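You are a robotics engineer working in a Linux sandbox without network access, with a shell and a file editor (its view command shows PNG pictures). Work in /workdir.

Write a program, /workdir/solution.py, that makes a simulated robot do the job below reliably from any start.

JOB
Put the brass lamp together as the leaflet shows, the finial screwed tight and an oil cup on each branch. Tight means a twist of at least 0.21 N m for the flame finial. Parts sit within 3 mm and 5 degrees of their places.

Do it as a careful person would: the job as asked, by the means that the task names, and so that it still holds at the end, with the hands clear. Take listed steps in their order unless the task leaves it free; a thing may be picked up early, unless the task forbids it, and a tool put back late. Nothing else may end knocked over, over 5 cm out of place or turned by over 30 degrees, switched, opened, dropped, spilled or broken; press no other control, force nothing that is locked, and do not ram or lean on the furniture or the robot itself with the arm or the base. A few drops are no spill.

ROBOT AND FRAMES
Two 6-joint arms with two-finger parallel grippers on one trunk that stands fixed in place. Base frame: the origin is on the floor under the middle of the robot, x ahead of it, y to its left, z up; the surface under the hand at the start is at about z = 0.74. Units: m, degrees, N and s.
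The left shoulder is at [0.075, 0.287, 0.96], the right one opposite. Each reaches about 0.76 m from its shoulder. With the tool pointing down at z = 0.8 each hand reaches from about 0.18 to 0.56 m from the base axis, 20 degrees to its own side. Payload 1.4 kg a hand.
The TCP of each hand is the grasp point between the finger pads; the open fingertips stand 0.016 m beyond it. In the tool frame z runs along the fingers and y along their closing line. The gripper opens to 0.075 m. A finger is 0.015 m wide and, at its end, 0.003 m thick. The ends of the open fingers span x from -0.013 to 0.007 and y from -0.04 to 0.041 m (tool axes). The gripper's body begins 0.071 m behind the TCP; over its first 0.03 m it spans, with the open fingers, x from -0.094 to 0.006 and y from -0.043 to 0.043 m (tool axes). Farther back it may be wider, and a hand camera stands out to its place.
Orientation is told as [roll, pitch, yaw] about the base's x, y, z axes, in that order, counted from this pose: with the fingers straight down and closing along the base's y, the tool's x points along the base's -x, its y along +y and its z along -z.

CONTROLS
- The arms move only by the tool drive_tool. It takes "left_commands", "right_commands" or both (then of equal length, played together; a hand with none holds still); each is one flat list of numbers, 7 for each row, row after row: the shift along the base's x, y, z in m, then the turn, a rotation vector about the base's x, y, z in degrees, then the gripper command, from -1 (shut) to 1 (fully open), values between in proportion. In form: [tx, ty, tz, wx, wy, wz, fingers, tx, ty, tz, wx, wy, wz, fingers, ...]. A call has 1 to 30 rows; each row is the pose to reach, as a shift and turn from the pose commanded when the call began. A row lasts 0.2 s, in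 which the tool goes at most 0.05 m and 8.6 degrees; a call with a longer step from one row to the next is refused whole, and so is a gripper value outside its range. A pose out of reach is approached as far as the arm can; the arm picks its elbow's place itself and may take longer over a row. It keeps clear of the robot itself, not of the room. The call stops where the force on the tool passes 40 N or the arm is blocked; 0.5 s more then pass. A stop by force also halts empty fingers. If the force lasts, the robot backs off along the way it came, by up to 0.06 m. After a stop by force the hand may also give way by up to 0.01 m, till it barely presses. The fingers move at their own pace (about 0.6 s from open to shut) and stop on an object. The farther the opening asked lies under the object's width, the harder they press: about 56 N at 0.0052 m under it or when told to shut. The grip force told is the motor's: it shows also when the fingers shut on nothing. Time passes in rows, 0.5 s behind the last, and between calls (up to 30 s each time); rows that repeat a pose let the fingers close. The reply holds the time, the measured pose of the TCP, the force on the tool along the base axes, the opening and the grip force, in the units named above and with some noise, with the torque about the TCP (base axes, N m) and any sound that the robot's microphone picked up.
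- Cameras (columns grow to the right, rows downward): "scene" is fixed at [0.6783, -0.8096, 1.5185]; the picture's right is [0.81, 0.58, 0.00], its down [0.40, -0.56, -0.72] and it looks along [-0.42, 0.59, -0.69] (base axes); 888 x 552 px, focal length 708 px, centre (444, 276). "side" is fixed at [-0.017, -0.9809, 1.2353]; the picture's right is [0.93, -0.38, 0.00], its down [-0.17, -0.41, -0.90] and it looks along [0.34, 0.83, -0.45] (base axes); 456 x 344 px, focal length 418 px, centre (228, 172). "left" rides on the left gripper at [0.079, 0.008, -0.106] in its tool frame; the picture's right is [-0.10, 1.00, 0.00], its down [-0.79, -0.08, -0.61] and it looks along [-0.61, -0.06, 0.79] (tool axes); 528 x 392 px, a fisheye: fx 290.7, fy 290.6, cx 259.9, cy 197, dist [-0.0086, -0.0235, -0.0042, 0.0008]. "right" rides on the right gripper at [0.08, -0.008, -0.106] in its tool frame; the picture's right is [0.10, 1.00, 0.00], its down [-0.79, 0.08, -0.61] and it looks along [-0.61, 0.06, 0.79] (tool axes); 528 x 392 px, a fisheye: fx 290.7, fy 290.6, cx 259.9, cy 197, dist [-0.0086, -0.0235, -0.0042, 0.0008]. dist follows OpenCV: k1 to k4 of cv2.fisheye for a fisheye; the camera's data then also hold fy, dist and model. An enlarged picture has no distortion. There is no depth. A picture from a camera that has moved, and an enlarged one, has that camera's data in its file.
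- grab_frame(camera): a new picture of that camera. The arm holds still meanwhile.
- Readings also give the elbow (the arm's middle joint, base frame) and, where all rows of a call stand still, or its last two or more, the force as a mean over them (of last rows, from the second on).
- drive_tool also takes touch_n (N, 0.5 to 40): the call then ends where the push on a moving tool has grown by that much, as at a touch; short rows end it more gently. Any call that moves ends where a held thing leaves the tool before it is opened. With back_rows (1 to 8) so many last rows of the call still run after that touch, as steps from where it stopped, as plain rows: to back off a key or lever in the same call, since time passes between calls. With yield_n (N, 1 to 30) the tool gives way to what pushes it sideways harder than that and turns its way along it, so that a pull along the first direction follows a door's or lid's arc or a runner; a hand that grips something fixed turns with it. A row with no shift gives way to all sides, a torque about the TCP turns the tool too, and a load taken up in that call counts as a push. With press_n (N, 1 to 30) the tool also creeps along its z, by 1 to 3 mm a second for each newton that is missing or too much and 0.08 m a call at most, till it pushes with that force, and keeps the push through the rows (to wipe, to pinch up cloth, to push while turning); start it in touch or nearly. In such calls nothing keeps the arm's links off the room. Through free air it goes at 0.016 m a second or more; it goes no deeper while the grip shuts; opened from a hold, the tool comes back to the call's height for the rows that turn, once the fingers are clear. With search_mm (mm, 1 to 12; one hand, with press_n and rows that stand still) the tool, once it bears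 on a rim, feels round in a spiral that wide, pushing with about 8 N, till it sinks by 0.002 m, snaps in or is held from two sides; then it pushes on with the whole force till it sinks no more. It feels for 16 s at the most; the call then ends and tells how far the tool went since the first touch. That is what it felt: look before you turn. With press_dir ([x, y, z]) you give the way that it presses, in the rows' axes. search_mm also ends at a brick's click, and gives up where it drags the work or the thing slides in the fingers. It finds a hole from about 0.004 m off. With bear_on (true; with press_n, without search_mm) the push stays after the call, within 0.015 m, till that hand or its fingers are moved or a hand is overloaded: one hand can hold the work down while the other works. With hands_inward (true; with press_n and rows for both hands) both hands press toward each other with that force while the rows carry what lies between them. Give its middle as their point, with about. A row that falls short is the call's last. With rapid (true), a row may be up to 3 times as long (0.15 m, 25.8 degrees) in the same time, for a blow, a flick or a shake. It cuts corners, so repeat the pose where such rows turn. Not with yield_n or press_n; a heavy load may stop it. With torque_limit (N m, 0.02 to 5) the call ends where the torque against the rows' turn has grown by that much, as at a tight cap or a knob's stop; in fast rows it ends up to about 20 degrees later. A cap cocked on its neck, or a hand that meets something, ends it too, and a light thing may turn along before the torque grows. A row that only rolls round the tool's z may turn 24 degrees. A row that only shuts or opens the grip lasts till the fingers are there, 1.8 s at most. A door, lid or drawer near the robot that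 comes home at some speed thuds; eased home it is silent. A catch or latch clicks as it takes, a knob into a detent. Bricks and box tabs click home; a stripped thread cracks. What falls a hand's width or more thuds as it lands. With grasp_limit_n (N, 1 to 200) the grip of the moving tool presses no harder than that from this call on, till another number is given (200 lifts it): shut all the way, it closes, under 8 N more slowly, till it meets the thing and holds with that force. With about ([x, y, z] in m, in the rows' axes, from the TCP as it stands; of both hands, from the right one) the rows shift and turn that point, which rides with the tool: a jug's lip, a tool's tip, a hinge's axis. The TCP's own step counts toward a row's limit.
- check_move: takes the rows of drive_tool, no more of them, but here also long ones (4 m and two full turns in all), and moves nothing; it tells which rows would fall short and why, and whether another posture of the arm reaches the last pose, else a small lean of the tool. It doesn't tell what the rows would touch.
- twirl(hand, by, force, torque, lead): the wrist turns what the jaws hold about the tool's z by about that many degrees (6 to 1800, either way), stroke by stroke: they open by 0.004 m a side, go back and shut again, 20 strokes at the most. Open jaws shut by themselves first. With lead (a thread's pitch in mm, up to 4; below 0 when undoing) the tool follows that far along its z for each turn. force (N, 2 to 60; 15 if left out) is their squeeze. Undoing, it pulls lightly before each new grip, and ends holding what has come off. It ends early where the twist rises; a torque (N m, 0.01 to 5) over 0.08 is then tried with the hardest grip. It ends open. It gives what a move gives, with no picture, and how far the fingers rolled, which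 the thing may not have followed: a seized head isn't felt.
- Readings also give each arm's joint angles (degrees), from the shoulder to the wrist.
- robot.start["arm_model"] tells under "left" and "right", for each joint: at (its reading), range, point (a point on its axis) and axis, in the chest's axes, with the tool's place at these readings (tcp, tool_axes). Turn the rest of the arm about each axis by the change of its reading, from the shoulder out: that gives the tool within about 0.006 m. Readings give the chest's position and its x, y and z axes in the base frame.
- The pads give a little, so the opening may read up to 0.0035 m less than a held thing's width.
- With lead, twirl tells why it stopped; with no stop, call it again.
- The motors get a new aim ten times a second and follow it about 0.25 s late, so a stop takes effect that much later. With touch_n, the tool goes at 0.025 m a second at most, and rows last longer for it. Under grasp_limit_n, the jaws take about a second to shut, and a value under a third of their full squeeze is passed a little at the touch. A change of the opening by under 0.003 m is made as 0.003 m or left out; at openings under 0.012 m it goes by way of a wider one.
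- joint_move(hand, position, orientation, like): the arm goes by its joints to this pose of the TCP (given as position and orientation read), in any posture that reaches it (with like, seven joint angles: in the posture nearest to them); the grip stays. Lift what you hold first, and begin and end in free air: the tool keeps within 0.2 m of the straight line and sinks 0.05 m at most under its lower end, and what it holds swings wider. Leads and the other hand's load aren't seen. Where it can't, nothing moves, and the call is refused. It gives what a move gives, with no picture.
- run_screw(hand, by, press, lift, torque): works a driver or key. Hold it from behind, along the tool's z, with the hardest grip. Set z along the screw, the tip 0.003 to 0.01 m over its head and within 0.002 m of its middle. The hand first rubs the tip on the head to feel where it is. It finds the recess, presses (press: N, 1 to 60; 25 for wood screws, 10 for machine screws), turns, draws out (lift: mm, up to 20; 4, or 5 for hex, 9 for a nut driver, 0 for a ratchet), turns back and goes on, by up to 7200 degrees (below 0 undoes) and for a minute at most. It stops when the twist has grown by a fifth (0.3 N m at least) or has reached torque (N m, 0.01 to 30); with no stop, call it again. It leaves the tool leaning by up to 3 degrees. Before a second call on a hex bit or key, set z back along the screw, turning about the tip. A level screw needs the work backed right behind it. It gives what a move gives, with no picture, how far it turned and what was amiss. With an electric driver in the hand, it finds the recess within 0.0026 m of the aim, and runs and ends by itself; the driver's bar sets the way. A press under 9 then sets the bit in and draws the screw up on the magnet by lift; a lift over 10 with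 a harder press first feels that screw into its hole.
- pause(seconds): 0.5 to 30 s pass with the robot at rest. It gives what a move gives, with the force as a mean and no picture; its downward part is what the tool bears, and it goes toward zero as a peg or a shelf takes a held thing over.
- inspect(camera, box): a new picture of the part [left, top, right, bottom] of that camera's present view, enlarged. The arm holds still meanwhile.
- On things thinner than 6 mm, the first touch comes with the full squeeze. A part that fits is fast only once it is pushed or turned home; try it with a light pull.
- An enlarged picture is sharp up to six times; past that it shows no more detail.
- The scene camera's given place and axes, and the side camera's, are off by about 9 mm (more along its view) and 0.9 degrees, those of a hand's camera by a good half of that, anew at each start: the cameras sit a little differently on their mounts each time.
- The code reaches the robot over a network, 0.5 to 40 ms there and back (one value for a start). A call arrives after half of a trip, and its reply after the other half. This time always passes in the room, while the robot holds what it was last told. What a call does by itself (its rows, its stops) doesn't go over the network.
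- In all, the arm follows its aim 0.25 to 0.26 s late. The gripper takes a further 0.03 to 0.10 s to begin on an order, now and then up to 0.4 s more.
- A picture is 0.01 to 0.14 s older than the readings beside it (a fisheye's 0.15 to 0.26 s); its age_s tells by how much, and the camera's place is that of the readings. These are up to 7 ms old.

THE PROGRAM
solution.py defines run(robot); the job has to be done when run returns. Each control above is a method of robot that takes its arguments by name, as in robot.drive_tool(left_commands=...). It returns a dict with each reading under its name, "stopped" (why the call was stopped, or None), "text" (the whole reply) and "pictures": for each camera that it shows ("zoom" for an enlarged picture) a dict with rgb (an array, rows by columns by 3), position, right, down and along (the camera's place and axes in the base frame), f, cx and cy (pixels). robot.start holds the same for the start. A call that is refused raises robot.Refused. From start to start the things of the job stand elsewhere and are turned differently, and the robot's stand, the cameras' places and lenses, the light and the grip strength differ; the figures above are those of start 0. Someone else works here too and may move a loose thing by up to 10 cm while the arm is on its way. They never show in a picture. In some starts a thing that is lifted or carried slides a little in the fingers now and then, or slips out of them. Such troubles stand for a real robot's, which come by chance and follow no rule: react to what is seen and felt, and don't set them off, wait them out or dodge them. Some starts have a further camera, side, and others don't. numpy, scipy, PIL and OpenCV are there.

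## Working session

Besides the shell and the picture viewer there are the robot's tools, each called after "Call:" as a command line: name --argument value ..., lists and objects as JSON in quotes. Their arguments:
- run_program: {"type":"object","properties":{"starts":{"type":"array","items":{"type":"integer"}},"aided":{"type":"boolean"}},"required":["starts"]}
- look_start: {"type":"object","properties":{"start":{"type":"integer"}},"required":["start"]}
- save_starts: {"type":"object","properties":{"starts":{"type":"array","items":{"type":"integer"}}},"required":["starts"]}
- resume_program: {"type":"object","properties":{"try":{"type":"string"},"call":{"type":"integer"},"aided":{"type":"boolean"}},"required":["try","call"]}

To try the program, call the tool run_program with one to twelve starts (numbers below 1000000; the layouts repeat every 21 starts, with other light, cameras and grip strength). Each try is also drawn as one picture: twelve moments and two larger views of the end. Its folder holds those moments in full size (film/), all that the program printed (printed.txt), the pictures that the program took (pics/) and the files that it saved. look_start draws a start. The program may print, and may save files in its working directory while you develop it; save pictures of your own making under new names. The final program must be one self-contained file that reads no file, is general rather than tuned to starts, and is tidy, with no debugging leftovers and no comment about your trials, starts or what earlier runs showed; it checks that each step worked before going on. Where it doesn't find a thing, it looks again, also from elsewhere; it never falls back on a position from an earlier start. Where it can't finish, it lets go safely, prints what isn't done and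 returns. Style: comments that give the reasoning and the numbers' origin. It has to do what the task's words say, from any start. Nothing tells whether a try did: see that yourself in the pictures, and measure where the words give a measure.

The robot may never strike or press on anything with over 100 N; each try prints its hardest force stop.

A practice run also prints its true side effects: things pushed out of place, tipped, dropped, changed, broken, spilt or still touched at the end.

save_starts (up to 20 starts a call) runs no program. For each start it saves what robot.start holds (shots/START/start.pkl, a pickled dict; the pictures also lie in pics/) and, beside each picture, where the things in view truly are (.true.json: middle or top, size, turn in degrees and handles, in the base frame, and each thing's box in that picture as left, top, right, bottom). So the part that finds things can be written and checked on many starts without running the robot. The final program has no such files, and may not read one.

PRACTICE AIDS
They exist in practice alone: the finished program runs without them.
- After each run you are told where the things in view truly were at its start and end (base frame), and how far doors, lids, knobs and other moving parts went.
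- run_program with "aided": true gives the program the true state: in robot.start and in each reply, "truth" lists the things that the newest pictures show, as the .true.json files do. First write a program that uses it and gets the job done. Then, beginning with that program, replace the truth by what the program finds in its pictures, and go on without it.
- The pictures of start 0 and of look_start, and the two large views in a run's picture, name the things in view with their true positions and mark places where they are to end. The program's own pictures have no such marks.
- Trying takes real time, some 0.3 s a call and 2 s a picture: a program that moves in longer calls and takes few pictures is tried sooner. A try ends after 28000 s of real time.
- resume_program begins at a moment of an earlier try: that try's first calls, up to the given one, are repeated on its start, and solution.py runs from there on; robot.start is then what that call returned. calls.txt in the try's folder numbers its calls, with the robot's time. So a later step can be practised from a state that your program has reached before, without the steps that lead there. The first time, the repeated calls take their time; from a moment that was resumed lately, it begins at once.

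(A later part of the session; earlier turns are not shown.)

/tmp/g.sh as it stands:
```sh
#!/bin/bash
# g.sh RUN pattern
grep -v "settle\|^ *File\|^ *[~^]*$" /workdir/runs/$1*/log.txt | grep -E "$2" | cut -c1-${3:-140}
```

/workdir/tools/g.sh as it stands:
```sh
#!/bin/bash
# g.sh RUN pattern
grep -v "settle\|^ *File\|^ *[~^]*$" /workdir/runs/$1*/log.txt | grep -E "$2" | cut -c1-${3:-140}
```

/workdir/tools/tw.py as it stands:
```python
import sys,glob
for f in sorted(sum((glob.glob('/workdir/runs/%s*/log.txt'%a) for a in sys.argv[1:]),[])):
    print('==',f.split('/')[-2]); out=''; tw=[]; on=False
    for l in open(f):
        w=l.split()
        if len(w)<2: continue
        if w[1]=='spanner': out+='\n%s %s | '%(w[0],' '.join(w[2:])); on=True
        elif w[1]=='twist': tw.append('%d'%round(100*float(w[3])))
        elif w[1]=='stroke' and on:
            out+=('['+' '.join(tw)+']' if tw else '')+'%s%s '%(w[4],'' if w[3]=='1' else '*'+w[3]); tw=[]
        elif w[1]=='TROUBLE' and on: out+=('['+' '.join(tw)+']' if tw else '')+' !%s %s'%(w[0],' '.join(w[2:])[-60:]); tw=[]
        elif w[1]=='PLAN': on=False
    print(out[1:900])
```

Call:
run_program --starts '[94,95,96,97,98,100,101,103,105,109,114,125]'

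```text
start 94: the program ran to its end; ended at 1474 s after 1401 calls; force stops 0; side effects: none; picture: runs/034_start94/film.png
truly, at the start (base frame, m): lamp foot middle [0.499, -0.044, 0.849], turned -87.0 degrees; drip dish middle [0.615, 0.105, 0.75], turned -86.0 degrees; stout lamp stem middle [0.387, 0.36, 0.76], turned -136.0 degrees; branch ring middle [0.44, 0.175, 0.749], turned -6.0 degrees; slim lamp stem middle [0.638, 0.296, 0.765], turned -87.0 degrees; star oil bowl middle [0.492, 0.371, 0.753], turned 22.0 degrees; lamp bead middle [0.369, 0.234, 0.747], turned 20.0 degrees; lamp branch middle [0.637, -0.018, 0.748], turned -39.0 degrees; small oil cup middle [0.376, -0.13, 0.754], turned -180.0 degrees; lamp branch middle [0.371, -0.014, 0.748], turned -77.0 degrees; small oil cup middle [0.459, -0.406, 0.754], turned -94.0 degrees; lamp branch middle [0.614, -0.268, 0.767], turned 161.0 degrees; small oil cup middle [0.365, -0.277, 0.754], turned 132.0 degrees; lamp branch middle [0.609, -0.398, 0.748], turned 65.0 degrees; small oil cup middle [0.414, -0.52, 0.754], turned -9.0 degrees; flame finial middle [0.453, -0.187, 0.749], turned 109.0 degrees
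truly, at the end (base frame, m): lamp foot middle [0.497, -0.044, 0.849], turned -89.0 degrees; drip dish middle [0.497, -0.044, 0.79], turned -85.0 degrees; stout lamp stem middle [0.497, -0.044, 0.82], turned -108.0 degrees; branch ring middle [0.497, -0.044, 0.849], turned 132.0 degrees; slim lamp stem middle [0.497, -0.044, 0.883], turned -42.0 degrees; star oil bowl middle [0.498, -0.044, 0.921], turned 1.0 degrees; lamp bead middle [0.497, -0.044, 0.941], turned 3.0 degrees; lamp branch middle [0.463, -0.006, 0.864], turned 132.0 degrees; small oil cup middle [0.443, 0.017, 0.89], turned 159.0 degrees; lamp branch middle [0.459, -0.079, 0.864], turned -138.0 degrees; small oil cup middle [0.552, -0.104, 0.89], turned -70.0 degrees; lamp branch middle [0.531, -0.082, 0.864], turned -48.0 degrees; small oil cup middle [0.557, 0.01, 0.89], turned 116.0 degrees; lamp branch middle [0.535, -0.01, 0.864], turned 42.0 degrees; small oil cup middle [0.437, -0.099, 0.89], turned 108.0 degrees; flame finial middle [0.497, -0.044, 0.978], turned 36.0 degrees
The lamp is together and its finial is tight.

start 95: the program ran to its end; ended at 1617 s after 1582 calls; force stops 0; side effects: none; picture: runs/034_start95/film.png
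truly, at the start (base frame, m): lamp foot middle [0.456, 0.033, 0.849], turned 96.0 degrees; drip dish middle [0.427, 0.256, 0.75], turned -106.0 degrees; stout lamp stem middle [0.388, 0.438, 0.76], turned -27.0 degrees; branch ring middle [0.313, 0.198, 0.749], turned 27.0 degrees; slim lamp stem middle [0.547, 0.239, 0.765], turned -128.0 degrees; star oil bowl middle [0.567, 0.434, 0.753], turned 130.0 degrees; lamp bead middle [0.613, 0.165, 0.747], turned 112.0 degrees; lamp branch middle [0.609, -0.09, 0.748], turned 104.0 degrees; small oil cup middle [0.587, 0.087, 0.754], turned -16.0 degrees; lamp branch middle [0.308, 0.041, 0.748], turned -53.0 degrees; small oil cup middle [0.676, -0.218, 0.754], turned -63.0 degrees; lamp branch middle [0.419, -0.356, 0.748], turned -107.0 degrees; small oil cup middle [0.401, -0.208, 0.754], turned -166.0 degrees; lamp branch middle [0.382, -0.12, 0.748], turned 76.0 degrees; small oil cup middle [0.482, -0.354, 0.754], turned -64.0 degrees; flame finial middle [0.338, -0.028, 0.749], turned 9.0 degrees
truly, at the end (base frame, m): lamp foot middle [0.457, 0.033, 0.849], turned 96.0 degrees; drip dish middle [0.457, 0.032, 0.79], turned -107.0 degrees; stout lamp stem middle [0.456, 0.033, 0.82], turned -59.0 degrees; branch ring middle [0.456, 0.032, 0.849], turned 103.0 degrees; slim lamp stem middle [0.457, 0.032, 0.883], turned -87.0 degrees; star oil bowl middle [0.457, 0.033, 0.921], turned 28.0 degrees; lamp bead middle [0.457, 0.033, 0.941], turned 70.0 degrees; lamp branch middle [0.445, 0.082, 0.864], turned 103.0 degrees; small oil cup middle [0.438, 0.111, 0.89], turned 0.0 degrees; lamp branch middle [0.506, 0.044, 0.864], turned 13.0 degrees; small oil cup middle [0.476, -0.046, 0.89], turned -25.0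 degrees; lamp branch middle [0.468, -0.018, 0.864], turned -77.0 degrees; small oil cup middle [0.535, 0.051, 0.89], turned -47.0 degrees; lamp branch middle [0.406, 0.02, 0.864], turned -167.0 degrees; small oil cup middle [0.378, 0.014, 0.89], turned -84.0 degrees; flame finial middle [0.456, 0.033, 0.978], turned 30.0 degrees
The lamp is together and its finial is tight.

start 96: the program ran to its end; ended at 1484 s after 1435 calls; force stops 0; side effects: none; picture: runs/034_start96/film.png
truly, at the start (base frame, m): lamp foot middle [0.451, 0.013, 0.849], turned -91.0 degrees; drip dish middle [0.527, 0.181, 0.75], turned -2.0 degrees; stout lamp stem middle [0.433, 0.241, 0.76], turned 62.0 degrees; branch ring middle [0.403, 0.144, 0.749], turned -151.0 degrees; slim lamp stem middle [0.376, 0.219, 0.765], turned -78.0 degrees; star oil bowl middle [0.583, 0.401, 0.753], turned -151.0 degrees; lamp bead middle [0.353, 0.286, 0.747], turned 30.0 degrees; lamp branch middle [0.418, -0.121, 0.766], turned 62.0 degrees; small oil cup middle [0.335, -0.151, 0.754], turned 148.0 degrees; lamp branch middle [0.315, 0.089, 0.748], turned 97.0 degrees; small oil cup middle [0.367, -0.44, 0.754], turned 89.0 degrees; lamp branch middle [0.596, 0.021, 0.748], turned 22.0 degrees; small oil cup middle [0.442, -0.373, 0.754], turned 56.0 degrees; lamp branch middle [0.669, -0.161, 0.748], turned -150.0 degrees; small oil cup middle [0.36, -0.271, 0.754], turned -66.0 degrees; flame finial middle [0.641, 0.22, 0.749], turned 174.0 degrees
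truly, at the end (base frame, m): lamp foot middle [0.451, 0.013, 0.849], turned -91.0 degrees; drip dish middle [0.451, 0.013, 0.79], turned 67.0 degrees; stout lamp stem middle [0.451, 0.014, 0.82], turned 122.0 degrees; branch ring middle [0.451, 0.014, 0.849], turned 115.0 degrees; slim lamp stem middle [0.451, 0.013, 0.883], turned 133.0 degrees; star oil bowl middle [0.451, 0.013, 0.921], turned -155.0 degrees; lamp bead middle [0.451, 0.014, 0.941], turned -123.0 degrees; lamp branch middle [0.498, 0.036, 0.864], turned 25.0 degrees; small oil cup middle [0.417, 0.088, 0.89], turned 159.0 degrees; lamp branch middle [0.473, -0.032, 0.864], turned -65.0 degrees; small oil cup middle [0.378, -0.02, 0.89], turned -139.0 degrees; lamp branch middle [0.43, 0.061, 0.864], turned 115.0 degrees; small oil cup middle [0.486, -0.059, 0.89], turned 89.0 degrees; lamp branch middle [0.405, -0.007, 0.864], turned -155.0 degrees; small oil cup middle [0.524, 0.048, 0.89], turned -118.0 degrees; flame finial middle [0.451, 0.013, 0.978], turned 1.0 degrees
The lamp is together and its finial is tight.

start 97: the program ran to its end; ended at 1395 s after 1357 calls; force stops 0; side effects: none; picture: runs/034_start97/film.png
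truly, at the start (base frame, m): lamp foot middle [0.489, -0.042, 0.849], turned -91.0 degrees; drip dish middle [0.449, 0.285, 0.75], turned -72.0 degrees; stout lamp stem middle [0.362, -0.056, 0.76], turned -71.0 degrees; branch ring middle [0.659, -0.023, 0.749], turned 86.0 degrees; slim lamp stem middle [0.534, 0.105, 0.765], turned 35.0 degrees; star oil bowl middle [0.625, 0.283, 0.753], turned -37.0 degrees; lamp bead middle [0.386, 0.154, 0.747], turned 90.0 degrees; lamp branch middle [0.499, -0.413, 0.748], turned -11.0 degrees; small oil cup middle [0.599, 0.128, 0.754], turned -16.0 degrees; lamp branch middle [0.619, -0.26, 0.766], turned -136.0 degrees; small oil cup middle [0.433, -0.325, 0.754], turned -58.0 degrees; lamp branch middle [0.671, -0.426, 0.748], turned 151.0 degrees; small oil cup middle [0.38, -0.21, 0.754], turned 20.0 degrees; lamp branch middle [0.444, -0.192, 0.753], turned 79.0 degrees; small oil cup middle [0.528, -0.512, 0.754], turned -57.0 degrees; flame finial middle [0.419, 0.086, 0.749], turned -33.0 degrees
truly, at the end (base frame, m): lamp foot middle [0.489, -0.042, 0.849], turned -91.0 degrees; drip dish middle [0.489, -0.042, 0.79], turned -128.0 degrees; stout lamp stem middle [0.489, -0.042, 0.82], turned -73.0 degrees; branch ring middle [0.489, -0.042, 0.849], turned -132.0 degrees; slim lamp stem middle [0.489, -0.042, 0.883], turned -156.0 degrees; star oil bowl middle [0.489, -0.042, 0.921], turned -30.0 degrees; lamp bead middle [0.489, -0.042, 0.941], turned -26.0 degrees; lamp branch middle [0.527, -0.076, 0.864], turned -42.0 degrees; small oil cup middle [0.429, 0.013, 0.89], turned -51.0 degrees; lamp branch middle [0.523, -0.004, 0.864], turned 48.0 degrees; small oil cup middle [0.549, -0.095, 0.89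], turned 13.0 degrees; lamp branch middle [0.451, -0.007, 0.864], turned 138.0 degrees; small oil cup middle [0.544, 0.018, 0.89], turned -55.0 degrees; lamp branch middle [0.455, -0.08, 0.864], turned -132.0 degrees; small oil cup middle [0.435, -0.102, 0.89], turned 55.0 degrees; flame finial middle [0.489, -0.042, 0.978], turned 49.0 degrees
The lamp is together and its finial is tight.

start 98: the program ran to its end; ended at 1509 s after 1442 calls; force stops 0; side effects: none; picture: runs/034_start98/film.png
truly, at the start (base frame, m): lamp foot middle [0.45, -0.01, 0.849], turned -90.0 degrees; drip dish middle [0.625, 0.138, 0.75], turned 121.0 degrees; stout lamp stem middle [0.377, 0.098, 0.76], turned 179.0 degrees; branch ring middle [0.529, 0.302, 0.749], turned -168.0 degrees; slim lamp stem middle [0.483, 0.119, 0.765], turned -22.0 degrees; star oil bowl middle [0.375, 0.327, 0.753], turned 129.0 degrees; lamp bead middle [0.516, 0.397, 0.747], turned -100.0 degrees; lamp branch middle [0.351, -0.294, 0.748], turned -42.0 degrees; small oil cup middle [0.59, -0.008, 0.754], turned -20.0 degrees; lamp branch middle [0.614, -0.374, 0.748], turned 45.0 degrees; small oil cup middle [0.402, -0.134, 0.754], turned 24.0 degrees; lamp branch middle [0.326, -0.136, 0.748], turned -96.0 degrees; small oil cup middle [0.706, -0.182, 0.754], turned 105.0 degrees; lamp branch middle [0.456, -0.414, 0.748], turned -47.0 degrees; small oil cup middle [0.356, -0.407, 0.754], turned 157.0 degrees; flame finial middle [0.327, -0.039, 0.749], turned 16.0 degrees
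truly, at the end (base frame, m): lamp foot middle [0.45, -0.01, 0.849], turned -90.0 degrees; drip dish middle [0.451, -0.01, 0.79], turned 59.0 degrees; stout lamp stem middle [0.451, -0.009, 0.82], turned 175.0 degrees; branch ring middle [0.451, -0.009, 0.849], turned -14.0 degrees; slim lamp stem middle [0.451, -0.01, 0.883], turned -142.0 degrees; star oil bowl middle [0.451, -0.01, 0.921], turned 30.0 degrees; lamp bead middle [0.451, -0.01, 0.941], turned -177.0 degrees; lamp branch middle [0.464, 0.041, 0.864], turned 76.0 degrees; small oil cup middle [0.53, -0.028, 0.89], turned -126.0 degrees; lamp branch middle [0.401, 0.003, 0.864], turned 166.0 degrees; small oil cup middle [0.471, 0.069, 0.89], turned -14.0 degrees; lamp branch middle [0.439, -0.059, 0.864], turned -104.0 degrees; small oil cup middle [0.432, -0.088, 0.89], turned 137.0 degrees; lamp branch middle [0.501, -0.021, 0.864], turned -14.0 degrees; small oil cup middle [0.373, 0.011, 0.89], turned 123.0 degrees; flame finial middle [0.45, -0.01, 0.978], turned 62.0 degrees
The lamp is together and its finial is tight.

start 100: the program ran to its end; ended at 1457 s after 1412 calls; force stops 0; side effects: none; picture: runs/034_start100/film.png
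truly, at the start (base frame, m): lamp foot middle [0.45, -0.11, 0.849], turned -90.0 degrees; drip dish middle [0.578, 0.047, 0.75], turned -93.0 degrees; stout lamp stem middle [0.593, -0.14, 0.76], turned -1.0 degrees; branch ring middle [0.353, 0.089, 0.749], turned -61.0 degrees; slim lamp stem middle [0.664, -0.098, 0.765], turned 171.0 degrees; star oil bowl middle [0.617, 0.224, 0.753], turned 120.0 degrees; lamp bead middle [0.518, 0.186, 0.747], turned 109.0 degrees; lamp branch middle [0.638, -0.332, 0.748], turned 86.0 degrees; small oil cup middle [0.407, -0.226, 0.754], turned -2.0 degrees; lamp branch middle [0.457, -0.575, 0.748], turned -159.0 degrees; small oil cup middle [0.332, -0.402, 0.754], turned -65.0 degrees; lamp branch middle [0.385, -0.294, 0.748], turned -23.0 degrees; small oil cup middle [0.325, -0.067, 0.754], turned 158.0 degrees; lamp branch middle [0.505, -0.481, 0.748], turned 155.0 degrees; small oil cup middle [0.432, -0.47, 0.754], turned -13.0 degrees; flame finial middle [0.393, 0.211, 0.749], turned 80.0 degrees
truly, at the end (base frame, m): lamp foot middle [0.45, -0.11, 0.849], turned -90.0 degrees; drip dish middle [0.451, -0.11, 0.79], turned -127.0 degrees; stout lamp stem middle [0.451, -0.11, 0.82], turned 11.0 degrees; branch ring middle [0.45, -0.109, 0.849], turned -94.0 degrees; slim lamp stem middle [0.45, -0.11, 0.883], turned 118.0 degrees; star oil bowl middle [0.45, -0.11, 0.921], turned 42.0 degrees; lamp bead middle [0.45, -0.11, 0.941], turned 57.0 degrees; lamp branch middle [0.502, -0.113, 0.864], turned -4.0 degrees; small oil cup middle [0.531, -0.116, 0.89], turned 21.0 degrees; lamp branch middle [0.399, -0.106, 0.864], turned 176.0 degrees; small oil cup middle [0.457, -0.028, 0.89], turned -10.0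 degrees; lamp branch middle [0.455, -0.058, 0.864], turned 86.0 degrees; small oil cup middle [0.37, -0.104, 0.89], turned -128.0 degrees; lamp branch middle [0.446, -0.16, 0.864], turned -94.0 degrees; small oil cup middle [0.444, -0.19, 0.89], turned 45.0 degrees; flame finial middle [0.45, -0.11, 0.978], turned -21.0 degrees
The lamp is together and its finial is tight.

start 101: the program ran to its end; ended at 1647 s after 1605 calls; force stops 0; side effects: none; picture: runs/034_start101/film.png
truly, at the start (base frame, m): lamp foot middle [0.526, 0.009, 0.849], turned -93.0 degrees; drip dish middle [0.555, 0.166, 0.75], turned -4.0 degrees; stout lamp stem middle [0.416, 0.269, 0.76], turned -99.0 degrees; branch ring middle [0.378, 0.022, 0.749], turned 14.0 degrees; slim lamp stem middle [0.511, 0.34, 0.765], turned -178.0 degrees; star oil bowl middle [0.353, 0.428, 0.753], turned 164.0 degrees; lamp bead middle [0.355, 0.262, 0.747], turned 98.0 degrees; lamp branch middle [0.403, -0.141, 0.748], turned 87.0 degrees; small oil cup middle [0.662, -0.139, 0.754], turned -78.0 degrees; lamp branch middle [0.48, -0.151, 0.753], turned -85.0 degrees; small oil cup middle [0.43, -0.409, 0.754], turned 83.0 degrees; lamp branch middle [0.688, -0.004, 0.748], turned 72.0 degrees; small oil cup middle [0.566, -0.362, 0.754], turned -103.0 degrees; lamp branch middle [0.464, -0.284, 0.748], turned -1.0 degrees; small oil cup middle [0.37, -0.269, 0.754], turned -91.0 degrees; flame finial middle [0.448, 0.156, 0.749], turned 36.0 degrees
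truly, at the end (base frame, m): lamp foot middle [0.526, 0.009, 0.849], turned -93.0 degrees; drip dish middle [0.526, 0.009, 0.79], turned 11.0 degrees; stout lamp stem middle [0.526, 0.009, 0.82], turned 158.0 degrees; branch ring middle [0.526, 0.008, 0.849], turned 35.0 degrees; slim lamp stem middle [0.526, 0.008, 0.883], turned 103.0 degrees; star oil bowl middle [0.526, 0.008, 0.921], turned 161.0 degrees; lamp bead middle [0.526, 0.009, 0.941], turned 57.0 degrees; lamp branch middle [0.496, 0.05, 0.864], turned 125.0 degrees; small oil cup middle [0.592, 0.055, 0.89], turned -106.0 degrees; lamp branch middle [0.556, -0.033, 0.864], turned -55.0 degrees; small oil cup middle [0.573, -0.057, 0.89], turned -143.0 degrees; lamp branch middle [0.568, 0.038, 0.864], turned 35.0 degrees; small oil cup middle [0.46, -0.039, 0.89], turned -46.0 degrees; lamp branch middle [0.484, -0.022, 0.864], turned -145.0 degrees; small oil cup middle [0.479, 0.074, 0.89], turned -87.0 degrees; flame finial middle [0.526, 0.009, 0.978], turned 1.0 degrees
The lamp is together and its finial is tight.

start 103: the program ran to its end; ended at 1523 s after 1497 calls; force stops 0; side effects: none; picture: runs/034_start103/film.png
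truly, at the start (base frame, m): lamp foot middle [0.45, -0.29, 0.849], turned -95.0 degrees; drip dish middle [0.519, -0.127, 0.75], turned -86.0 degrees; stout lamp stem middle [0.349, -0.064, 0.76], turned -19.0 degrees; branch ring middle [0.334, 0.045, 0.749], turned -92.0 degrees; slim lamp stem middle [0.467, 0.131, 0.765], turned 178.0 degrees; star oil bowl middle [0.586, 0.018, 0.753], turned 41.0 degrees; lamp bead middle [0.44, 0.042, 0.747], turned -69.0 degrees; lamp branch middle [0.325, -0.456, 0.748], turned -89.0 degrees; small oil cup middle [0.616, -0.318, 0.754], turned -154.0 degrees; lamp branch middle [0.291, -0.665, 0.748], turned -80.0 degrees; small oil cup middle [0.406, -0.425, 0.754], turned -51.0 degrees; lamp branch middle [0.444, -0.64, 0.748], turned -60.0 degrees; small oil cup middle [0.4, -0.538, 0.754], turned -164.0 degrees; lamp branch middle [0.31, -0.299, 0.753], turned 100.0 degrees; small oil cup middle [0.567, -0.711, 0.754], turned -144.0 degrees; flame finial middle [0.611, -0.192, 0.749], turned 47.0 degrees
truly, at the end (base frame, m): lamp foot middle [0.45, -0.29, 0.849], turned -96.0 degrees; drip dish middle [0.451, -0.29, 0.79], turned -38.0 degrees; stout lamp stem middle [0.451, -0.29, 0.82], turned -77.0 degrees; branch ring middle [0.451, -0.289, 0.849], turned -173.0 degrees; slim lamp stem middle [0.451, -0.29, 0.883], turned 55.0 degrees; star oil bowl middle [0.45, -0.29, 0.921], turned -13.0 degrees; lamp bead middle [0.45, -0.29, 0.941], turned -114.0 degrees; lamp branch middle [0.4, -0.296, 0.864], turned -173.0 degrees; small oil cup middle [0.441, -0.209, 0.89], turned 95.0 degrees; lamp branch middle [0.502, -0.283, 0.864], turned 7.0 degrees; small oil cup middle [0.371, -0.299, 0.89], turned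 13.0 degrees; lamp branch middle [0.445, -0.238, 0.864], turned 97.0 degrees; small oil cup middle [0.306, -0.629, 0.754], turned -176.0 degrees; lamp branch middle [0.458, -0.34, 0.864], turned -83.0 degrees; small oil cup middle [0.462, -0.37, 0.89], turned -42.0 degrees; flame finial middle [0.45, -0.29, 0.978], turned 43.0 degrees
Not done: fitting a cup, looking the lamp over.

start 105: the program ran to its end; ended at 2454 s after 2604 calls; force stops 0; side effects: lp cup2 is still touched; picture: runs/034_start105/film.png
truly, at the start (base frame, m): lamp foot middle [0.293, -0.113, 0.849], turned 173.0 degrees; drip dish middle [0.48, 0.073, 0.75], turned -162.0 degrees; stout lamp stem middle [0.252, 0.227, 0.76], turned -108.0 degrees; branch ring middle [0.364, 0.075, 0.749], turned 166.0 degrees; slim lamp stem middle [0.486, -0.074, 0.765], turned 49.0 degrees; star oil bowl middle [0.413, 0.248, 0.753], turned -13.0 degrees; lamp bead middle [0.301, 0.322, 0.747], turned 110.0 degrees; lamp branch middle [0.587, -0.21, 0.748], turned -106.0 degrees; small oil cup middle [0.49, -0.145, 0.754], turned -30.0 degrees; lamp branch middle [0.486, -0.243, 0.748], turned -54.0 degrees; small oil cup middle [0.239, -0.256, 0.754], turned 56.0 degrees; lamp branch middle [0.335, -0.224, 0.753], turned 179.0 degrees; small oil cup middle [0.29, -0.555, 0.754], turned 54.0 degrees; lamp branch middle [0.547, -0.363, 0.748], turned -45.0 degrees; small oil cup middle [0.239, -0.427, 0.754], turned -44.0 degrees; flame finial middle [0.514, 0.255, 0.749], turned 170.0 degrees
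truly, at the end (base frame, m): lamp foot middle [0.294, -0.113, 0.849], turned 173.0 degrees; drip dish middle [0.294, -0.113, 0.79], turned 137.0 degrees; stout lamp stem middle [0.294, -0.113, 0.82], turned -95.0 degrees; branch ring middle [0.294, -0.113, 0.849], turned 29.0 degrees; slim lamp stem middle [0.294, -0.113, 0.883], turned 179.0 degrees; star oil bowl middle [0.294, -0.113, 0.921], turned -129.0 degrees; lamp bead middle [0.294, -0.113, 0.941], turned -53.0 degrees; lamp branch middle [0.25, -0.138, 0.864], turned -151.0 degrees; small oil cup middle [0.255, -0.042, 0.89], turned -54.0 degrees; lamp branch middle [0.269, -0.068, 0.864], turned 119.0 degrees; small oil cup middle [0.366, -0.073, 0.89], turned 17.0 degrees; lamp branch middle [0.339, -0.087, 0.864], turned 29.0 degrees; small oil cup middle [0.338, -0.179, 0.904], turned -28.0 degrees; lamp branch middle [0.32, -0.157, 0.864], turned -61.0 degrees; small oil cup middle [0.383, -0.522, 0.754], turned -17.0 degrees; flame finial middle [0.294, -0.113, 0.978], turned 16.0 degrees
crash

start 109: the program ran to its end; ended at 1661 s after 1594 calls; force stops 0; side effects: none; picture: runs/034_start109/film.png
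truly, at the start (base frame, m): lamp foot middle [0.485, 0.042, 0.849], turned -89.0 degrees; drip dish middle [0.575, 0.21, 0.75], turned -90.0 degrees; stout lamp stem middle [0.47, 0.204, 0.76], turned -175.0 degrees; branch ring middle [0.66, 0.374, 0.749], turned 115.0 degrees; slim lamp stem middle [0.411, 0.316, 0.765], turned -130.0 degrees; star oil bowl middle [0.492, 0.448, 0.753], turned 81.0 degrees; lamp bead middle [0.414, 0.267, 0.747], turned 5.0 degrees; lamp branch middle [0.417, -0.278, 0.748], turned 111.0 degrees; small oil cup middle [0.404, 0.164, 0.754], turned 85.0 degrees; lamp branch middle [0.63, -0.128, 0.767], turned -126.0 degrees; small oil cup middle [0.45, -0.137, 0.754], turned -101.0 degrees; lamp branch middle [0.39, -0.108, 0.748], turned -125.0 degrees; small oil cup middle [0.542, -0.36, 0.754], turned 14.0 degrees; lamp branch middle [0.724, -0.007, 0.748], turned -59.0 degrees; small oil cup middle [0.455, -0.425, 0.754], turned -8.0 degrees; flame finial middle [0.692, 0.201, 0.749], turned 95.0 degrees
truly, at the end (base frame, m): lamp foot middle [0.484, 0.043, 0.849], turned -91.0 degrees; drip dish middle [0.485, 0.043, 0.79], turned -47.0 degrees; stout lamp stem middle [0.485, 0.042, 0.82], turned 153.0 degrees; branch ring middle [0.484, 0.043, 0.849], turned 47.0 degrees; slim lamp stem middle [0.484, 0.043, 0.883], turned 93.0 degrees; star oil bowl middle [0.485, 0.042, 0.921], turned -15.0 degrees; lamp bead middle [0.484, 0.043, 0.941], turned 30.0 degrees; lamp branch middle [0.447, 0.078, 0.864], turned 137.0 degrees; small oil cup middle [0.54, 0.102, 0.89], turned -71.0 degrees; lamp branch middle [0.45, 0.005, 0.864], turned -133.0 degrees; small oil cup middle [0.426, 0.099, 0.89], turned -124.0 degrees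; lamp branch middle [0.522, 0.008, 0.864], turned -43.0 degrees; small oil cup middle [0.43, -0.017, 0.89], turned 36.0 degrees; lamp branch middle [0.519, 0.081, 0.864], turned 47.0 degrees; small oil cup middle [0.544, -0.012, 0.89], turned 142.0 degrees; flame finial middle [0.484, 0.042, 0.978], turned 60.0 degrees
The lamp is together and its finial is tight.

start 114: the program ran to its end; ended at 1594 s after 1428 calls; force stops 0; side effects: none; picture: runs/034_start114/film.png
truly, at the start (base frame, m): lamp foot middle [0.35, -0.11, 0.849], turned -90.0 degrees; drip dish middle [0.384, 0.051, 0.75], turned -87.0 degrees; stout lamp stem middle [0.523, 0.017, 0.76], turned -88.0 degrees; branch ring middle [0.347, 0.328, 0.749], turned 170.0 degrees; slim lamp stem middle [0.218, 0.209, 0.765], turned 93.0 degrees; star oil bowl middle [0.418, 0.193, 0.753], turned -173.0 degrees; lamp bead middle [0.275, 0.128, 0.747], turned 129.0 degrees; lamp branch middle [0.267, 0.033, 0.748], turned -80.0 degrees; small oil cup middle [0.481, -0.054, 0.754], turned -64.0 degrees; lamp branch middle [0.444, -0.384, 0.767], turned -130.0 degrees; small oil cup middle [0.512, -0.492, 0.754], turned -101.0 degrees; lamp branch middle [0.235, -0.113, 0.748], turned -109.0 degrees; small oil cup middle [0.527, -0.145, 0.754], turned 5.0 degrees; lamp branch middle [0.388, -0.576, 0.748], turned 7.0 degrees; small oil cup middle [0.263, -0.374, 0.754], turned 129.0 degrees; flame finial middle [0.53, -0.308, 0.749], turned -111.0 degrees
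truly, at the end (base frame, m): lamp foot middle [0.35, -0.11, 0.849], turned -90.0 degrees; drip dish middle [0.35, -0.11, 0.79], turned -98.0 degrees; stout lamp stem middle [0.35, -0.111, 0.82], turned -81.0 degrees; branch ring middle [0.35, -0.111, 0.849], turned 69.0 degrees; slim lamp stem middle [0.35, -0.111, 0.883], turned -155.0 degrees; star oil bowl middle [0.35, -0.11, 0.921], turned -170.0 degrees; lamp bead middle [0.35, -0.11, 0.941], turned 83.0 degrees; lamp branch middle [0.331, -0.159, 0.864], turned -111.0 degrees; small oil cup middle [0.274, -0.082, 0.89], turned -58.0 degrees; lamp branch middle [0.302, -0.093, 0.864], turned 159.0 degrees; small oil cup middle [0.321, -0.186, 0.89], turned 0.0 degrees; lamp branch middle [0.369, -0.063, 0.864], turned 69.0 degrees; small oil cup middle [0.426, -0.141, 0.89], turned -29.0 degrees; lamp branch middle [0.398, -0.13, 0.864], turned -21.0 degrees; small oil cup middle [0.38, -0.035, 0.89], turned -67.0 degrees; flame finial middle [0.35, -0.11, 0.978], turned 174.0 degrees
The lamp is together and its finial is tight.

start 125: the program ran to its end; ended at 1594 s after 1505 calls; force stops 0; side effects: none; picture: runs/034_start125/film.png
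truly, at the start (base frame, m): lamp foot middle [0.478, -0.052, 0.849], turned -74.0 degrees; drip dish middle [0.556, 0.159, 0.75], turned -55.0 degrees; stout lamp stem middle [0.403, 0.077, 0.76], turned 85.0 degrees; branch ring middle [0.415, 0.196, 0.749], turned -74.0 degrees; slim lamp stem middle [0.424, 0.416, 0.765], turned 66.0 degrees; star oil bowl middle [0.602, 0.38, 0.753], turned 178.0 degrees; lamp bead middle [0.534, 0.282, 0.747], turned -164.0 degrees; lamp branch middle [0.386, -0.387, 0.748], turned -131.0 degrees; small oil cup middle [0.667, -0.051, 0.754], turned -138.0 degrees; lamp branch middle [0.734, -0.206, 0.748], turned 163.0 degrees; small oil cup middle [0.693, -0.398, 0.754], turned 24.0 degrees; lamp branch middle [0.535, -0.293, 0.768], turned -11.0 degrees; small oil cup middle [0.404, -0.287, 0.754], turned 33.0 degrees; lamp branch middle [0.41, -0.532, 0.748], turned 43.0 degrees; small oil cup middle [0.525, -0.449, 0.754], turned -29.0 degrees; flame finial middle [0.424, -0.204, 0.749], turned 12.0 degrees
truly, at the end (base frame, m): lamp foot middle [0.478, -0.052, 0.849], turned -74.0 degrees; drip dish middle [0.478, -0.052, 0.79], turned -128.0 degrees; stout lamp stem middle [0.478, -0.053, 0.82], turned 116.0 degrees; branch ring middle [0.478, -0.053, 0.849], turned 41.0 degrees; slim lamp stem middle [0.478, -0.053, 0.883], turned -178.0 degrees; star oil bowl middle [0.478, -0.052, 0.921], turned 116.0 degrees; lamp bead middle [0.478, -0.052, 0.941], turned -179.0 degrees; lamp branch middle [0.512, -0.091, 0.864], turned -49.0 degrees; small oil cup middle [0.425, 0.008, 0.89], turned -112.0 degrees; lamp branch middle [0.517, -0.019, 0.864], turned 41.0 degrees; small oil cup middle [0.54, 0.0, 0.89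], turned 30.0 degrees; lamp branch middle [0.444, -0.014, 0.864], turned 131.0 degrees; small oil cup middle [0.532, -0.114, 0.89], turned 146.0 degrees; lamp branch middle [0.439, -0.087, 0.864], turned -139.0 degrees; small oil cup middle [0.417, -0.106, 0.89], turned 1.0 degrees; flame finial middle [0.478, -0.052, 0.978], turned 145.0 degrees
The lamp is together and its finial is tight.
```

```bash
cd /workdir; tools/g.sh 034_start103 "PLAN|TROUBLE|RELAY|RAKE|AIM|FORK|CKPT|passed|FAILED|MISSING|FOUND cup|LEFT" 150 | tail -60
```

```text
1052 PLAN cup 0.29 ('right', np.int64(912), np.int64(40)) 0
1090 CKPT
1091 PLAN cup 0.63 ('right', np.int64(1201), np.int64(12)) 0
1104 TROUBLE the fingers do not get round the cup
1113 CKPT
1118 PLAN cup 0.74 ('right', np.int64(1165), np.int64(13)) 0
1168 CKPT
1169 PLAN cup 1.15 ('right', np.int64(1058), np.int64(37)) 0
1186 TROUBLE the fingers do not get round the cup
1197 CKPT
1202 PLAN cup 1.47 ('right', np.int64(149), np.int64(40)) 0
1246 CKPT
1247 PLAN cup inf None 0
1247 RELAY cup inf 0.43 inf None
1247 RAKE cup right [ 40.1 -60.1  75.7] [-0.  -0.6 -0.8] [1. 0. 0.] 80.0
1262 CKPT
1276 FOUND cup scene at [ 31.6 -62.9  74. ] 60
1276 PLAN cup 0.55 ('right', np.int64(1159), np.int64(9)) 0
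1280 TROUBLE the cup is not where it was
1285 CKPT
1297 FOUND cup scene at [ 31.6 -62.9  74. ] 59
1297 PLAN cup 0.69 ('right', np.int64(295), np.int64(0)) 0
1301 TROUBLE the cup is not where it was
1305 CKPT
1317 FOUND cup scene at [ 31.6 -62.9  74. ] 59
1317 PLAN cup 0.91 ('right', np.int64(695), np.int64(7)) 0
1321 TROUBLE the cup is not where it was
1326 CKPT
1338 FOUND cup scene at [ 31.6 -62.9  74. ] 59
1338 PLAN cup 0.98 ('right', np.int64(407), np.int64(11)) 0
1342 TROUBLE the cup is not where it was
1347 CKPT
1359 FOUND cup scene at [ 31.6 -62.9  74. ] 59
1359 PLAN cup 1.01 ('right', np.int64(983), np.int64(2)) 0
1363 TROUBLE the cup is not where it was
1367 CKPT
1379 FOUND cup scene at [ 31.6 -62.9  74. ] 58
1379 PLAN cup 1.71 ('right', np.int64(438), np.int64(0)) 0
1383 TROUBLE the cup is not where it was
1388 CKPT
1400 FOUND cup scene at [ 31.6 -62.9  74. ] 59
1400 PLAN cup 1.72 ('right', np.int64(1302), np.int64(9)) 0
1404 TROUBLE the cup is not where it was
1409 CKPT
1421 FOUND cup scene at [ 31.6 -62.9  74. ] 59
1421 PLAN cup 1.87 ('right', np.int64(150), np.int64(5)) 0
1425 TROUBLE the cup is not where it was
1429 CKPT
1441 FOUND cup scene at [ 31.6 -62.9  74. ] 60
1441 PLAN cup 2.03 ('right', np.int64(480), np.int64(12)) 0
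1445 TROUBLE the cup is not where it was
1450 CKPT
1462 FOUND cup scene at [ 31.6 -62.9  74. ] 59
1462 PLAN cup 2.27 ('right', np.int64(1056), np.int64(2)) 0
1466 TROUBLE the cup is not where it was
1470 CKPT
1482 FOUND cup scene at [ 31.6 -62.9  74. ] 59
1482 PLAN cup 2.39 ('right', np.int64(768), np.int64(7)) 0
1486 TROUBLE the cup is not where it was
1494 LEFT ['fitting a cup', 'looking the lamp over']
```

```bash
cd /workdir; tools/g.sh 034_start105 "PLAN|TROUBLE|RELAY|RAKE|AIM|FORK|passed|FAILED|MISSING|LEFT|NO PAIR|seated|SOUND" 150 | tail -90
```

```text
  63 PLAN dish 0.85 ('left', np.int64(363), np.int64(20)) 0
 139 seated dish [ 0.1 -0.3  0.1] 0.03
 140 PLAN stout 0.94 ('right', np.int64(122), np.int64(0)) 0
 186 trouble passed over: the right arm was stopped: stopped in row 9 (right hand): the held thing left the tool; the commanded pose is now the measur
 192 seated stout [ 0.3 -0.1 -0.2] 0.42
 193 PLAN ring 0.97 ('left', np.int64(437), np.int64(0)) 0
 245 seated ring [-0.5  0.2 -0.2] 0.03
 246 PLAN slim 0.37 ('left', np.int64(1156), np.int64(21)) 0
 303 seated slim [ 0.3 -0.4 -0. ] 0.21
 304 PLAN branch 2.3 ('right', np.int64(1066), np.int64(2)) 0
 352 seated branch [-0.1  0.1 -0.1] 3.41
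 353 PLAN branch 2.42 ('right', np.int64(1185), np.int64(1)) 0
 405 seated branch [ 0.   0.1 -0.2] 3.62
 406 PLAN branch 2.51 ('right', np.int64(1184), np.int64(1)) -40
 406 FORK -40.0 -44.5 left [-0.4 -0.4 -0.8] 74.6
 426 MISSING cup scene [ 29.2 -55.3  75.4]
 436 PLAN branch 1.88 ('right', np.int64(1184), np.int64(1)) 0
 516 seated branch [-0.1 -0.1 -0.3] 3.47
 517 PLAN branch 2.68 ('right', np.int64(1184), np.int64(0)) -100
 517 FORK -100.0 -104.5 right [ 0.3  0.2 -0.9] 37.22
 533 FORK -10.03 -14.53 left [-0.1 -0.6 -0.8] 39.33
 552 PLAN branch 1.79 ('right', np.int64(1184), np.int64(0)) 0
 565 TROUBLE the fingers do not get round the branch
 578 PLAN branch 2.43 ('right', np.int64(1080), np.int64(0)) 0
 765 seated branch [ 0.2  0.2 -0.2] 3.34
 766 AIM [0.2]
 767 PLAN bowl 0.4 ('left', np.int64(698), np.int64(20)) 0
 826 seated bowl [-0.2 -0.   0.5] 0.18
 827 PLAN bead 1.29 ('left', np.int64(3389), np.int64(15)) 0
 874 seated bead [ 0.6 -0.1 -0. ] 0.54
 875 PLAN finial 1.15 ('left', np.int64(116), np.int64(2)) 0
 883 TROUBLE the finial is not where it was
 900 PLAN finial 1.8 ('left', np.int64(344), np.int64(23)) 0
 904 TROUBLE the finial is not where it was
 919 PLAN finial 2.05 ('left', np.int64(147), np.int64(22)) 0
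1075 ENTERING FAILED True [  4.6   0.8  22.9   4.7 -20.4   7.4]
1075 TROUBLE the finial does not go on
1109 PLAN finial 1.36 ('right', np.int64(3172), np.int64(6)) 0
1265 ENTERING FAILED True [  1.   -9.5  23.1 -25.3  -8.6  28.3]
1265 TROUBLE the finial does not go on
1302 PLAN finial 1.93 ('left', np.int64(3202), np.int64(4)) 0
1344 PLAN finial 2.32 ('left', np.int64(3029), np.int64(4)) 0
1387 seated finial [ 0.4 -0.2  8. ] 0.61
1752 MISSING cup scene [ 29.3 -55.5  75.4]
1762 PLAN cup 0.32 ('left', np.int64(4), np.int64(40)) 0
1804 seated cup [-0.3 -0.3 -0.3] 0.46
1805 PLAN cup 0.38 ('right', np.int64(910), np.int64(54)) 0
1974 ENTERING FAILED True [ 12.6   3.2  31.1   4.1 -23.9  -3.9]
1974 TROUBLE the cup does not go on
2008 PLAN cup 0.37 ('right', np.int64(1195), np.int64(69)) 0
2163 ENTERING FAILED True [ 15.9   0.5  34.2  21.2 -16.9  -2. ]
2163 TROUBLE the cup does not go on
2196 PLAN cup 0.38 ('right', np.int64(623), np.int64(58)) 0
2208 TROUBLE the fingers do not get round the cup
2223 PLAN cup 0.4 ('right', np.int64(1165), np.int64(57)) 0
2236 TROUBLE the fingers do not get round the cup
2251 PLAN cup 0.38 ('right', np.int64(907), np.int64(50)) 0
2427 ENTERING FAILED True [ 18.5   2.6  33.   26.5 -35.1  -0.2]
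2427 TROUBLE the cup does not go on
2460 PLAN cup 0.4 ('right', np.int64(583), np.int64(70)) 0
2511 seated cup [ 0.3 -0.1  0. ] 0.17
2512 PLAN cup 0.44 ('right', np.int64(1165), np.int64(33)) 0
2529 TROUBLE the fingers do not get round the cup
2545 PLAN cup 0.48 ('right', np.int64(1198), np.int64(25)) 0
2601 LEFT ['fitting a cup', 'fitting a cup', 'looking the lamp over']
```

```bash
cd /workdir; for s in 94 95 96 97 98 100 101 109 114 125; do echo == $s; tools/g.sh 034_start$s "TROUBLE|passed|FAILED|MISSING|NO PAIR|LAMP MOVED|astray|SHORT" 130; done; python3 tools/tw.py 034
```

```text
== 94
 511 TROUBLE the fingers do not get round the branch
== 95
 618 ENTERING FAILED False [ 152.9  252.6   15.4  -69.8 -199.   481.7]
 618 TROUBLE the left arm was stopped: stopped in row 10 (left hand): the held thing left the tool; the commanded pose is now the 
1110 TROUBLE the left arm was stopped: stopped in row 6 (left hand): the held thing left the tool; the commanded pose is now the m
1135 TROUBLE the cup is not where it was
1155 TROUBLE the cup is not where it was
1301 TROUBLE the cup is not where it was
1329 TROUBLE the cup is not where it was
1356 TROUBLE the cup is not where it was
1378 TROUBLE the cup is not where it was
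1399 TROUBLE the cup is not where it was
1418 TROUBLE the cup is not where it was
1437 TROUBLE the cup is not where it was
1468 TROUBLE the fingers missed the cup
== 96
  79 TROUBLE the left arm was stopped: stopped in row 6 (left hand): the held thing left the tool; the commanded pose is now the m
 235 trouble passed over: the left arm was stopped: stopped in row 6 (left hand): the held thing left the tool; the commanded pose
== 97
 715 TROUBLE the fingers do not get round the finial
== 98
 368 trouble passed over: no free way for the right arm
1185 TROUBLE the cup is not where it was
1305 astray left [  26.4   -4.6   41.7  -45.5 -137.2   -7.6] [-3.   1.3  6.5] [ 17.   89.   20.8  57.8  51.  108.7]
1306 astray left [  23.6   -3.7   36.   -41.4 -122.7   -6.3] [-3.6  1.8  6.7] [ 17.   88.8  22.3  57.3  51.  108.8]
1307 TROUBLE the left arm is held up
== 100
== 101
  97 astray right [ 19.2   2.3  44.3   8.2 -74.5  -6.9] [-1.9  1.1 11.4] [22.8 85.9 22.1 39.9 94.1  4.5]
  98 astray right [  32.8    7.6   61.3   31.7 -134.9   -8. ] [-1.4  0.5 13.9] [22.8 85.  21.4 37.7 94.2  4.5]
  99 TROUBLE the right arm is held up
 151 TROUBLE the right arm was stopped: stopped in row 16 (right hand): the held thing left the tool; the commanded pose is now th
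 601 MISSING bead scene [35.9 26.  74.7]
1479 TROUBLE the fingers do not get round the cup
1552 SHORT right hand would fall short: row 19, 20, 21 (row 19: the arm would meet the other arm; short by 0.01 m and 1.0 degrees;
== 109
 424 TROUBLE the fingers do not get round the branch
 628 LAMP MOVED
1319 TROUBLE the cup is not where it was
1488 NO PAIR [1 0 0 1 1 0]
== 114
 142 TROUBLE the fingers do not get round the stout
 395 trouble passed over: no free way for the right arm
 602 SHORT right hand would fall short: row 1, 2, 3, 4, 5 (row 1: the arm would meet the robot's body; short by 0.014 m and 0.0 de
 602 TROUBLE the right arm would fall short
 652 MISSING finial scene [ 52.8 -30.3  75. ]
 722 MISSING finial scene [ 52.8 -30.3  75. ]
1349 TROUBLE the cup is not where it was
== 125
 169 ENTERING FAILED False [ 101.7  166.7   82.3    0.4  -71.3 -417.2]
 169 TROUBLE the left arm was stopped: stopped in row 4 (left hand): the held thing left the tool; the commanded pose is now the m
 489 MISSING branch scene [ 66.  -25.9  74.8]
 904 ENTERING FAILED False [  -23.9  -112.7  -109.7   507.8  1800.8 -1162.2]
 904 TROUBLE the right arm was stopped: stopped in row 4 (right hand): the held thing left the tool; the commanded pose is now the
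== 034_start100
751 right 40 [ 85.9 54.6 23.4 -7.9 -39.1] | 7.42 6.81 6.49 6.17 5.47 6.09 4.86 4.34 3.87 3.56 3.11 2.5 1.97 1.4 [-2 -2 0 -3 -2 -3 -4 -4 -1 -4 -5 -7]1.14 [-3 -5 1 -4 3 0 -2 -2 -2 2 2 -6 1 0 -3 -2 0 -3 -4 6 1 2 -3 -3 -3]0.7 [-1 -3 -5 -4 -2 -1 -6 0 -5 -2 -4 -6]0.58 [-3 2 -3 -7 -5 -1 -4 7 6 3 -2 -2 1 -2 2 0 4 7 6 6 0 0 4 2 -7]0.15 [-3 0 9 3 -1 -2 -5 -5 -6 -5 -6 -2]-0.02 [-4 -4 -5 -1 -5 -5 0 -2 -4 -5 4 3 -2 4 6 4 10 12 11 13 16 22 16 46 29]-0.43 [6 -3 31 51 49]0.31 
== 034_start101
923 left 60 [ 27.8 -3.5 -34.7 -66. -97.2] | 7.54 6.9 6.19 5.92 5.57 5.08 4.79 4.3 3.78 3.53 2.96 2.48 2.16 1.74 1.23 [0 0 2 -5 -1 -4 0 4 0 -2 3 -1 -1 7 1 3 -2 0 -2 -1 5 1 -2 0 -4]0.99 [1 -1 2 5 0 0 0 1 1]0.8 [-2 2 6 4 6 3 5 7 1 11 4 9 8 3 -1 0 5 1 -3 3 -2 0 3 -1 0]0.68 [2 3 1 2 5 3 6 5 -1 6 7 3 15 4 10]0.35 [-6 -3 2 7 10 17 18 20 33 37 42]0.6 
== 034_start103
700 right 40 [ 66.7 35.4 4.2 -27.1 -58.3] | 7.34 6.89 6.53 6.03 5.61 5.33 4.75 4.28 4.01 3.56 3.28 2.94 2.52 2.16 1.75 1.26 [-6 -2 -3 -6 0 -4 -2 -6 -3 -7 2 0]1.11 [-3 1 1 -2 0 6 3 1 -1 0 1 5 -3 3 -1 2 -1 1 -5 5 0 2 -2 -5 -6]0.47 [-3 -1 -4 -1 -2 -5 -3 1 0 -6 0 -3]0.68 [10 4 11 15 26 17 29 31 38 64]0.53 
== 034_start105
1388 left 50 [ 4.4 -26.8 -58.1 -89.3 -120.6] | 7.44 7.01 6.55 6.07 5.87 5.33 4.87 4.42 4.07 3.59 3.17 2.74 2.31 1.97 1.57 [4 -1 4 4 3 3 3 2 0 5 4 6 6 3 3 5 5 0 5 4 2 3 0 2 -4]1.08 [-3 2 2 3 2 6 -4 1 5 4 5 -1 2 -2]0.92 [-4 -6 -2 -2 1 -1 -3 -3 -4 2 3 4 -3 -3 1 -3 -2 0 -3 -2 -2 -3 -4 -4 -2]0.44 [1 4 10 1 3 3 7 2 10]0.54 [14 16 9 48 26 27 25]0.38 
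== 034_start109
972 left 40 [ 28.8 -2.4 -33.7 -64.9 -96.2] | 7.63 7.4 6.82 6.31 5.24 5.15 4.85 4.91 4.14 3.69 3.3 2.81 3.1 2.27 1.62 1.18 [-9 1 -6 -1 -1 1 -1 -1 0 0 -3 -1 0 -1 -3 -2 0 -2 0 -3 -4 -1 -2 -7 -5]1.27 [-1 -3 1 2 -3 1 2 5 1 0 6 2 0 4 3 0 2 2 1 5 -2 4 4 8 -2]0.96 [14 21 17 27 17 3 -9 9 13 9 11 11 14 15]1.13 [22 28 43 59]1.45 
== 034_start114
951 right 30 [ 93.7 63.7 33.7 3.7 -26.3] | 7.31 6.51 6.28 5.81 5.68 5.17 4.74 4.52 4.24 4.39 4.14 3.8 3.34 3.04 2.73 2.31 1.98 1.53 [-3 4 5 3 5 6 5 11 11 16 9 23 25 32 39 53]1.45 
== 034_start125
966 right 50 [ 90.5 60.5 30.5 0.5 -29.5] | 7.4 7.01 6.6 6.25 5.76 5.32 4.95 4.54 4.13 3.7 3.29 2.83 2.46 2.12 1.63 1.35 [-1 -1 1 2 -2 0 1 3 1 -3 0 1 0 1 5 3 8 3 2 0 2 3 -1 -3]0.94 [-1 -6 3 5 5 4 4 1 2 5 4 7 5 -1 2 3 4 8 5 2 4 3 8 7]0.48 [-3 -1 14 11 19 17 23 27 28 33 36 84]0.73 
== 034_start94
880 left 60 [ 21.5 -9.7 -41. -72.2 -103.5] | 7.89 7.65 7.15 6.87 6.11 5.94 5.65 5.16 4.8 4.29 3.41 3.26 3.0 2.33 2.11 1.79 1.25 [3 4 3 5 4 4 5 2 3 0 1 4 3 5 0 2 2 2 4 3 4 0 -2 -2 8]0.94 [4 0 10 11 16 7 15 21 9 10 -2 -6 9 12]1.0 [20 22 20 20 30 38 48]1.08 
== 034_start95
776 left 40 [ 26. -4. -34. -64. -94.] | 7.52 7.23 6.79 6.34 5.91 5.47 5.05 4.57 4.14 3.71 3.33 2.87 2.4 2.06 1.67 1.18 [-4 -2 -6 -3 -4 0 -4 -5 -4 -7 -2 -2 -4 -4]1.17 [2 2 4 2 2 3 2 5 1 -1 0 0 0 1 -3 0 3 3 -1 1 -2 0 5 -1]0.66 [-4 0 -3 -3 1 7 -5 -1 6 4 5 10 9]0.67 [7 9 17 22 24 39 34 43]0.56 
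== 034_start96
849 left 40 [ 23.4 -7.9 -39.1 -70.4 -101.6] | 7.56 7.05 6.7 6.23 5.75 5.36 4.91 4.42 4.0 3.61 3.18 2.77 2.35 1.94 1.49 [1 4 -6 -2 1 -5 -5 -5 2 0 0 -4 -2 -2 -1 -1 -2 2 8 4 3 -1 1 -3 -2]1.04 [4 0 -3 0 -1 -3 -3 -3 -4 -2 4 -3]0.92 [-2 6 -4 -3 -2 -3 1 -2 4 -2 -2 -1 -1 4 -2 5 0 2 2 -4 -3 -2 0 -5 -1]0.48 [2 -1 -3 -2 -5 -3 5 -3 7 7 5 -9 7]0.36 [9 8 11 12 11 12 19 25 31 38 47]0.57 
== 034_start97
788 right 40 [ 96.1 64.9 33.6 2.4 -28.9] | 7.15 6.82 6.37 5.77 5.34 4.85 4.37 3.85 3.7 3.16 2.63 2.24 1.72 1.29 [-7 -1 -1 0 -5 1 0 -2 2 5 -3 -3]1.69 0.94 [3 4 6 1 4 -2 -2 3 2 2 0]0.63 [-4 -3 -5 -2 0 -4 -6 1 -6 -4 -2 -2 1 2 -3 -1 1 -2 2 -1 0 -6 -1 3 -2]0.14 [4 -1 -3 -2 0 -1 -1 -1 3 0 -2 1 2]0.45 [-1 -3 4 1 8 1 6 12 11 27 24 28 30 41 51]0.36 
== 034_start98
788 right 50 [101.9 70.6 39.4 8.1 -23.1] | 7.43 6.93 6.51 6.08 5.65 5.18 4.82 4.32 3.92 3.53 3.01 2.77 2.54 2.0 1.46 [-3 -4 -5 -2 -5 -6 -4 -2 -1 1 -8 -3 -2 3 -2 -3 0 -2 2 1 -6 0 -7 -5 -4]1.04 [-3 0 -2 1 -7 1 2 -2 0 -2 1 2 -2 -1 -1 -1 -3 0 7 -1 -5 2 -2 3 1]0.51 [5 -4 -3 -2 -1 -3 -8 -2 -4 -5 0]0.41 [5 4 2 7 6 5 18 11 16 22 19 28 32 35 34 32 24]0.5 
```

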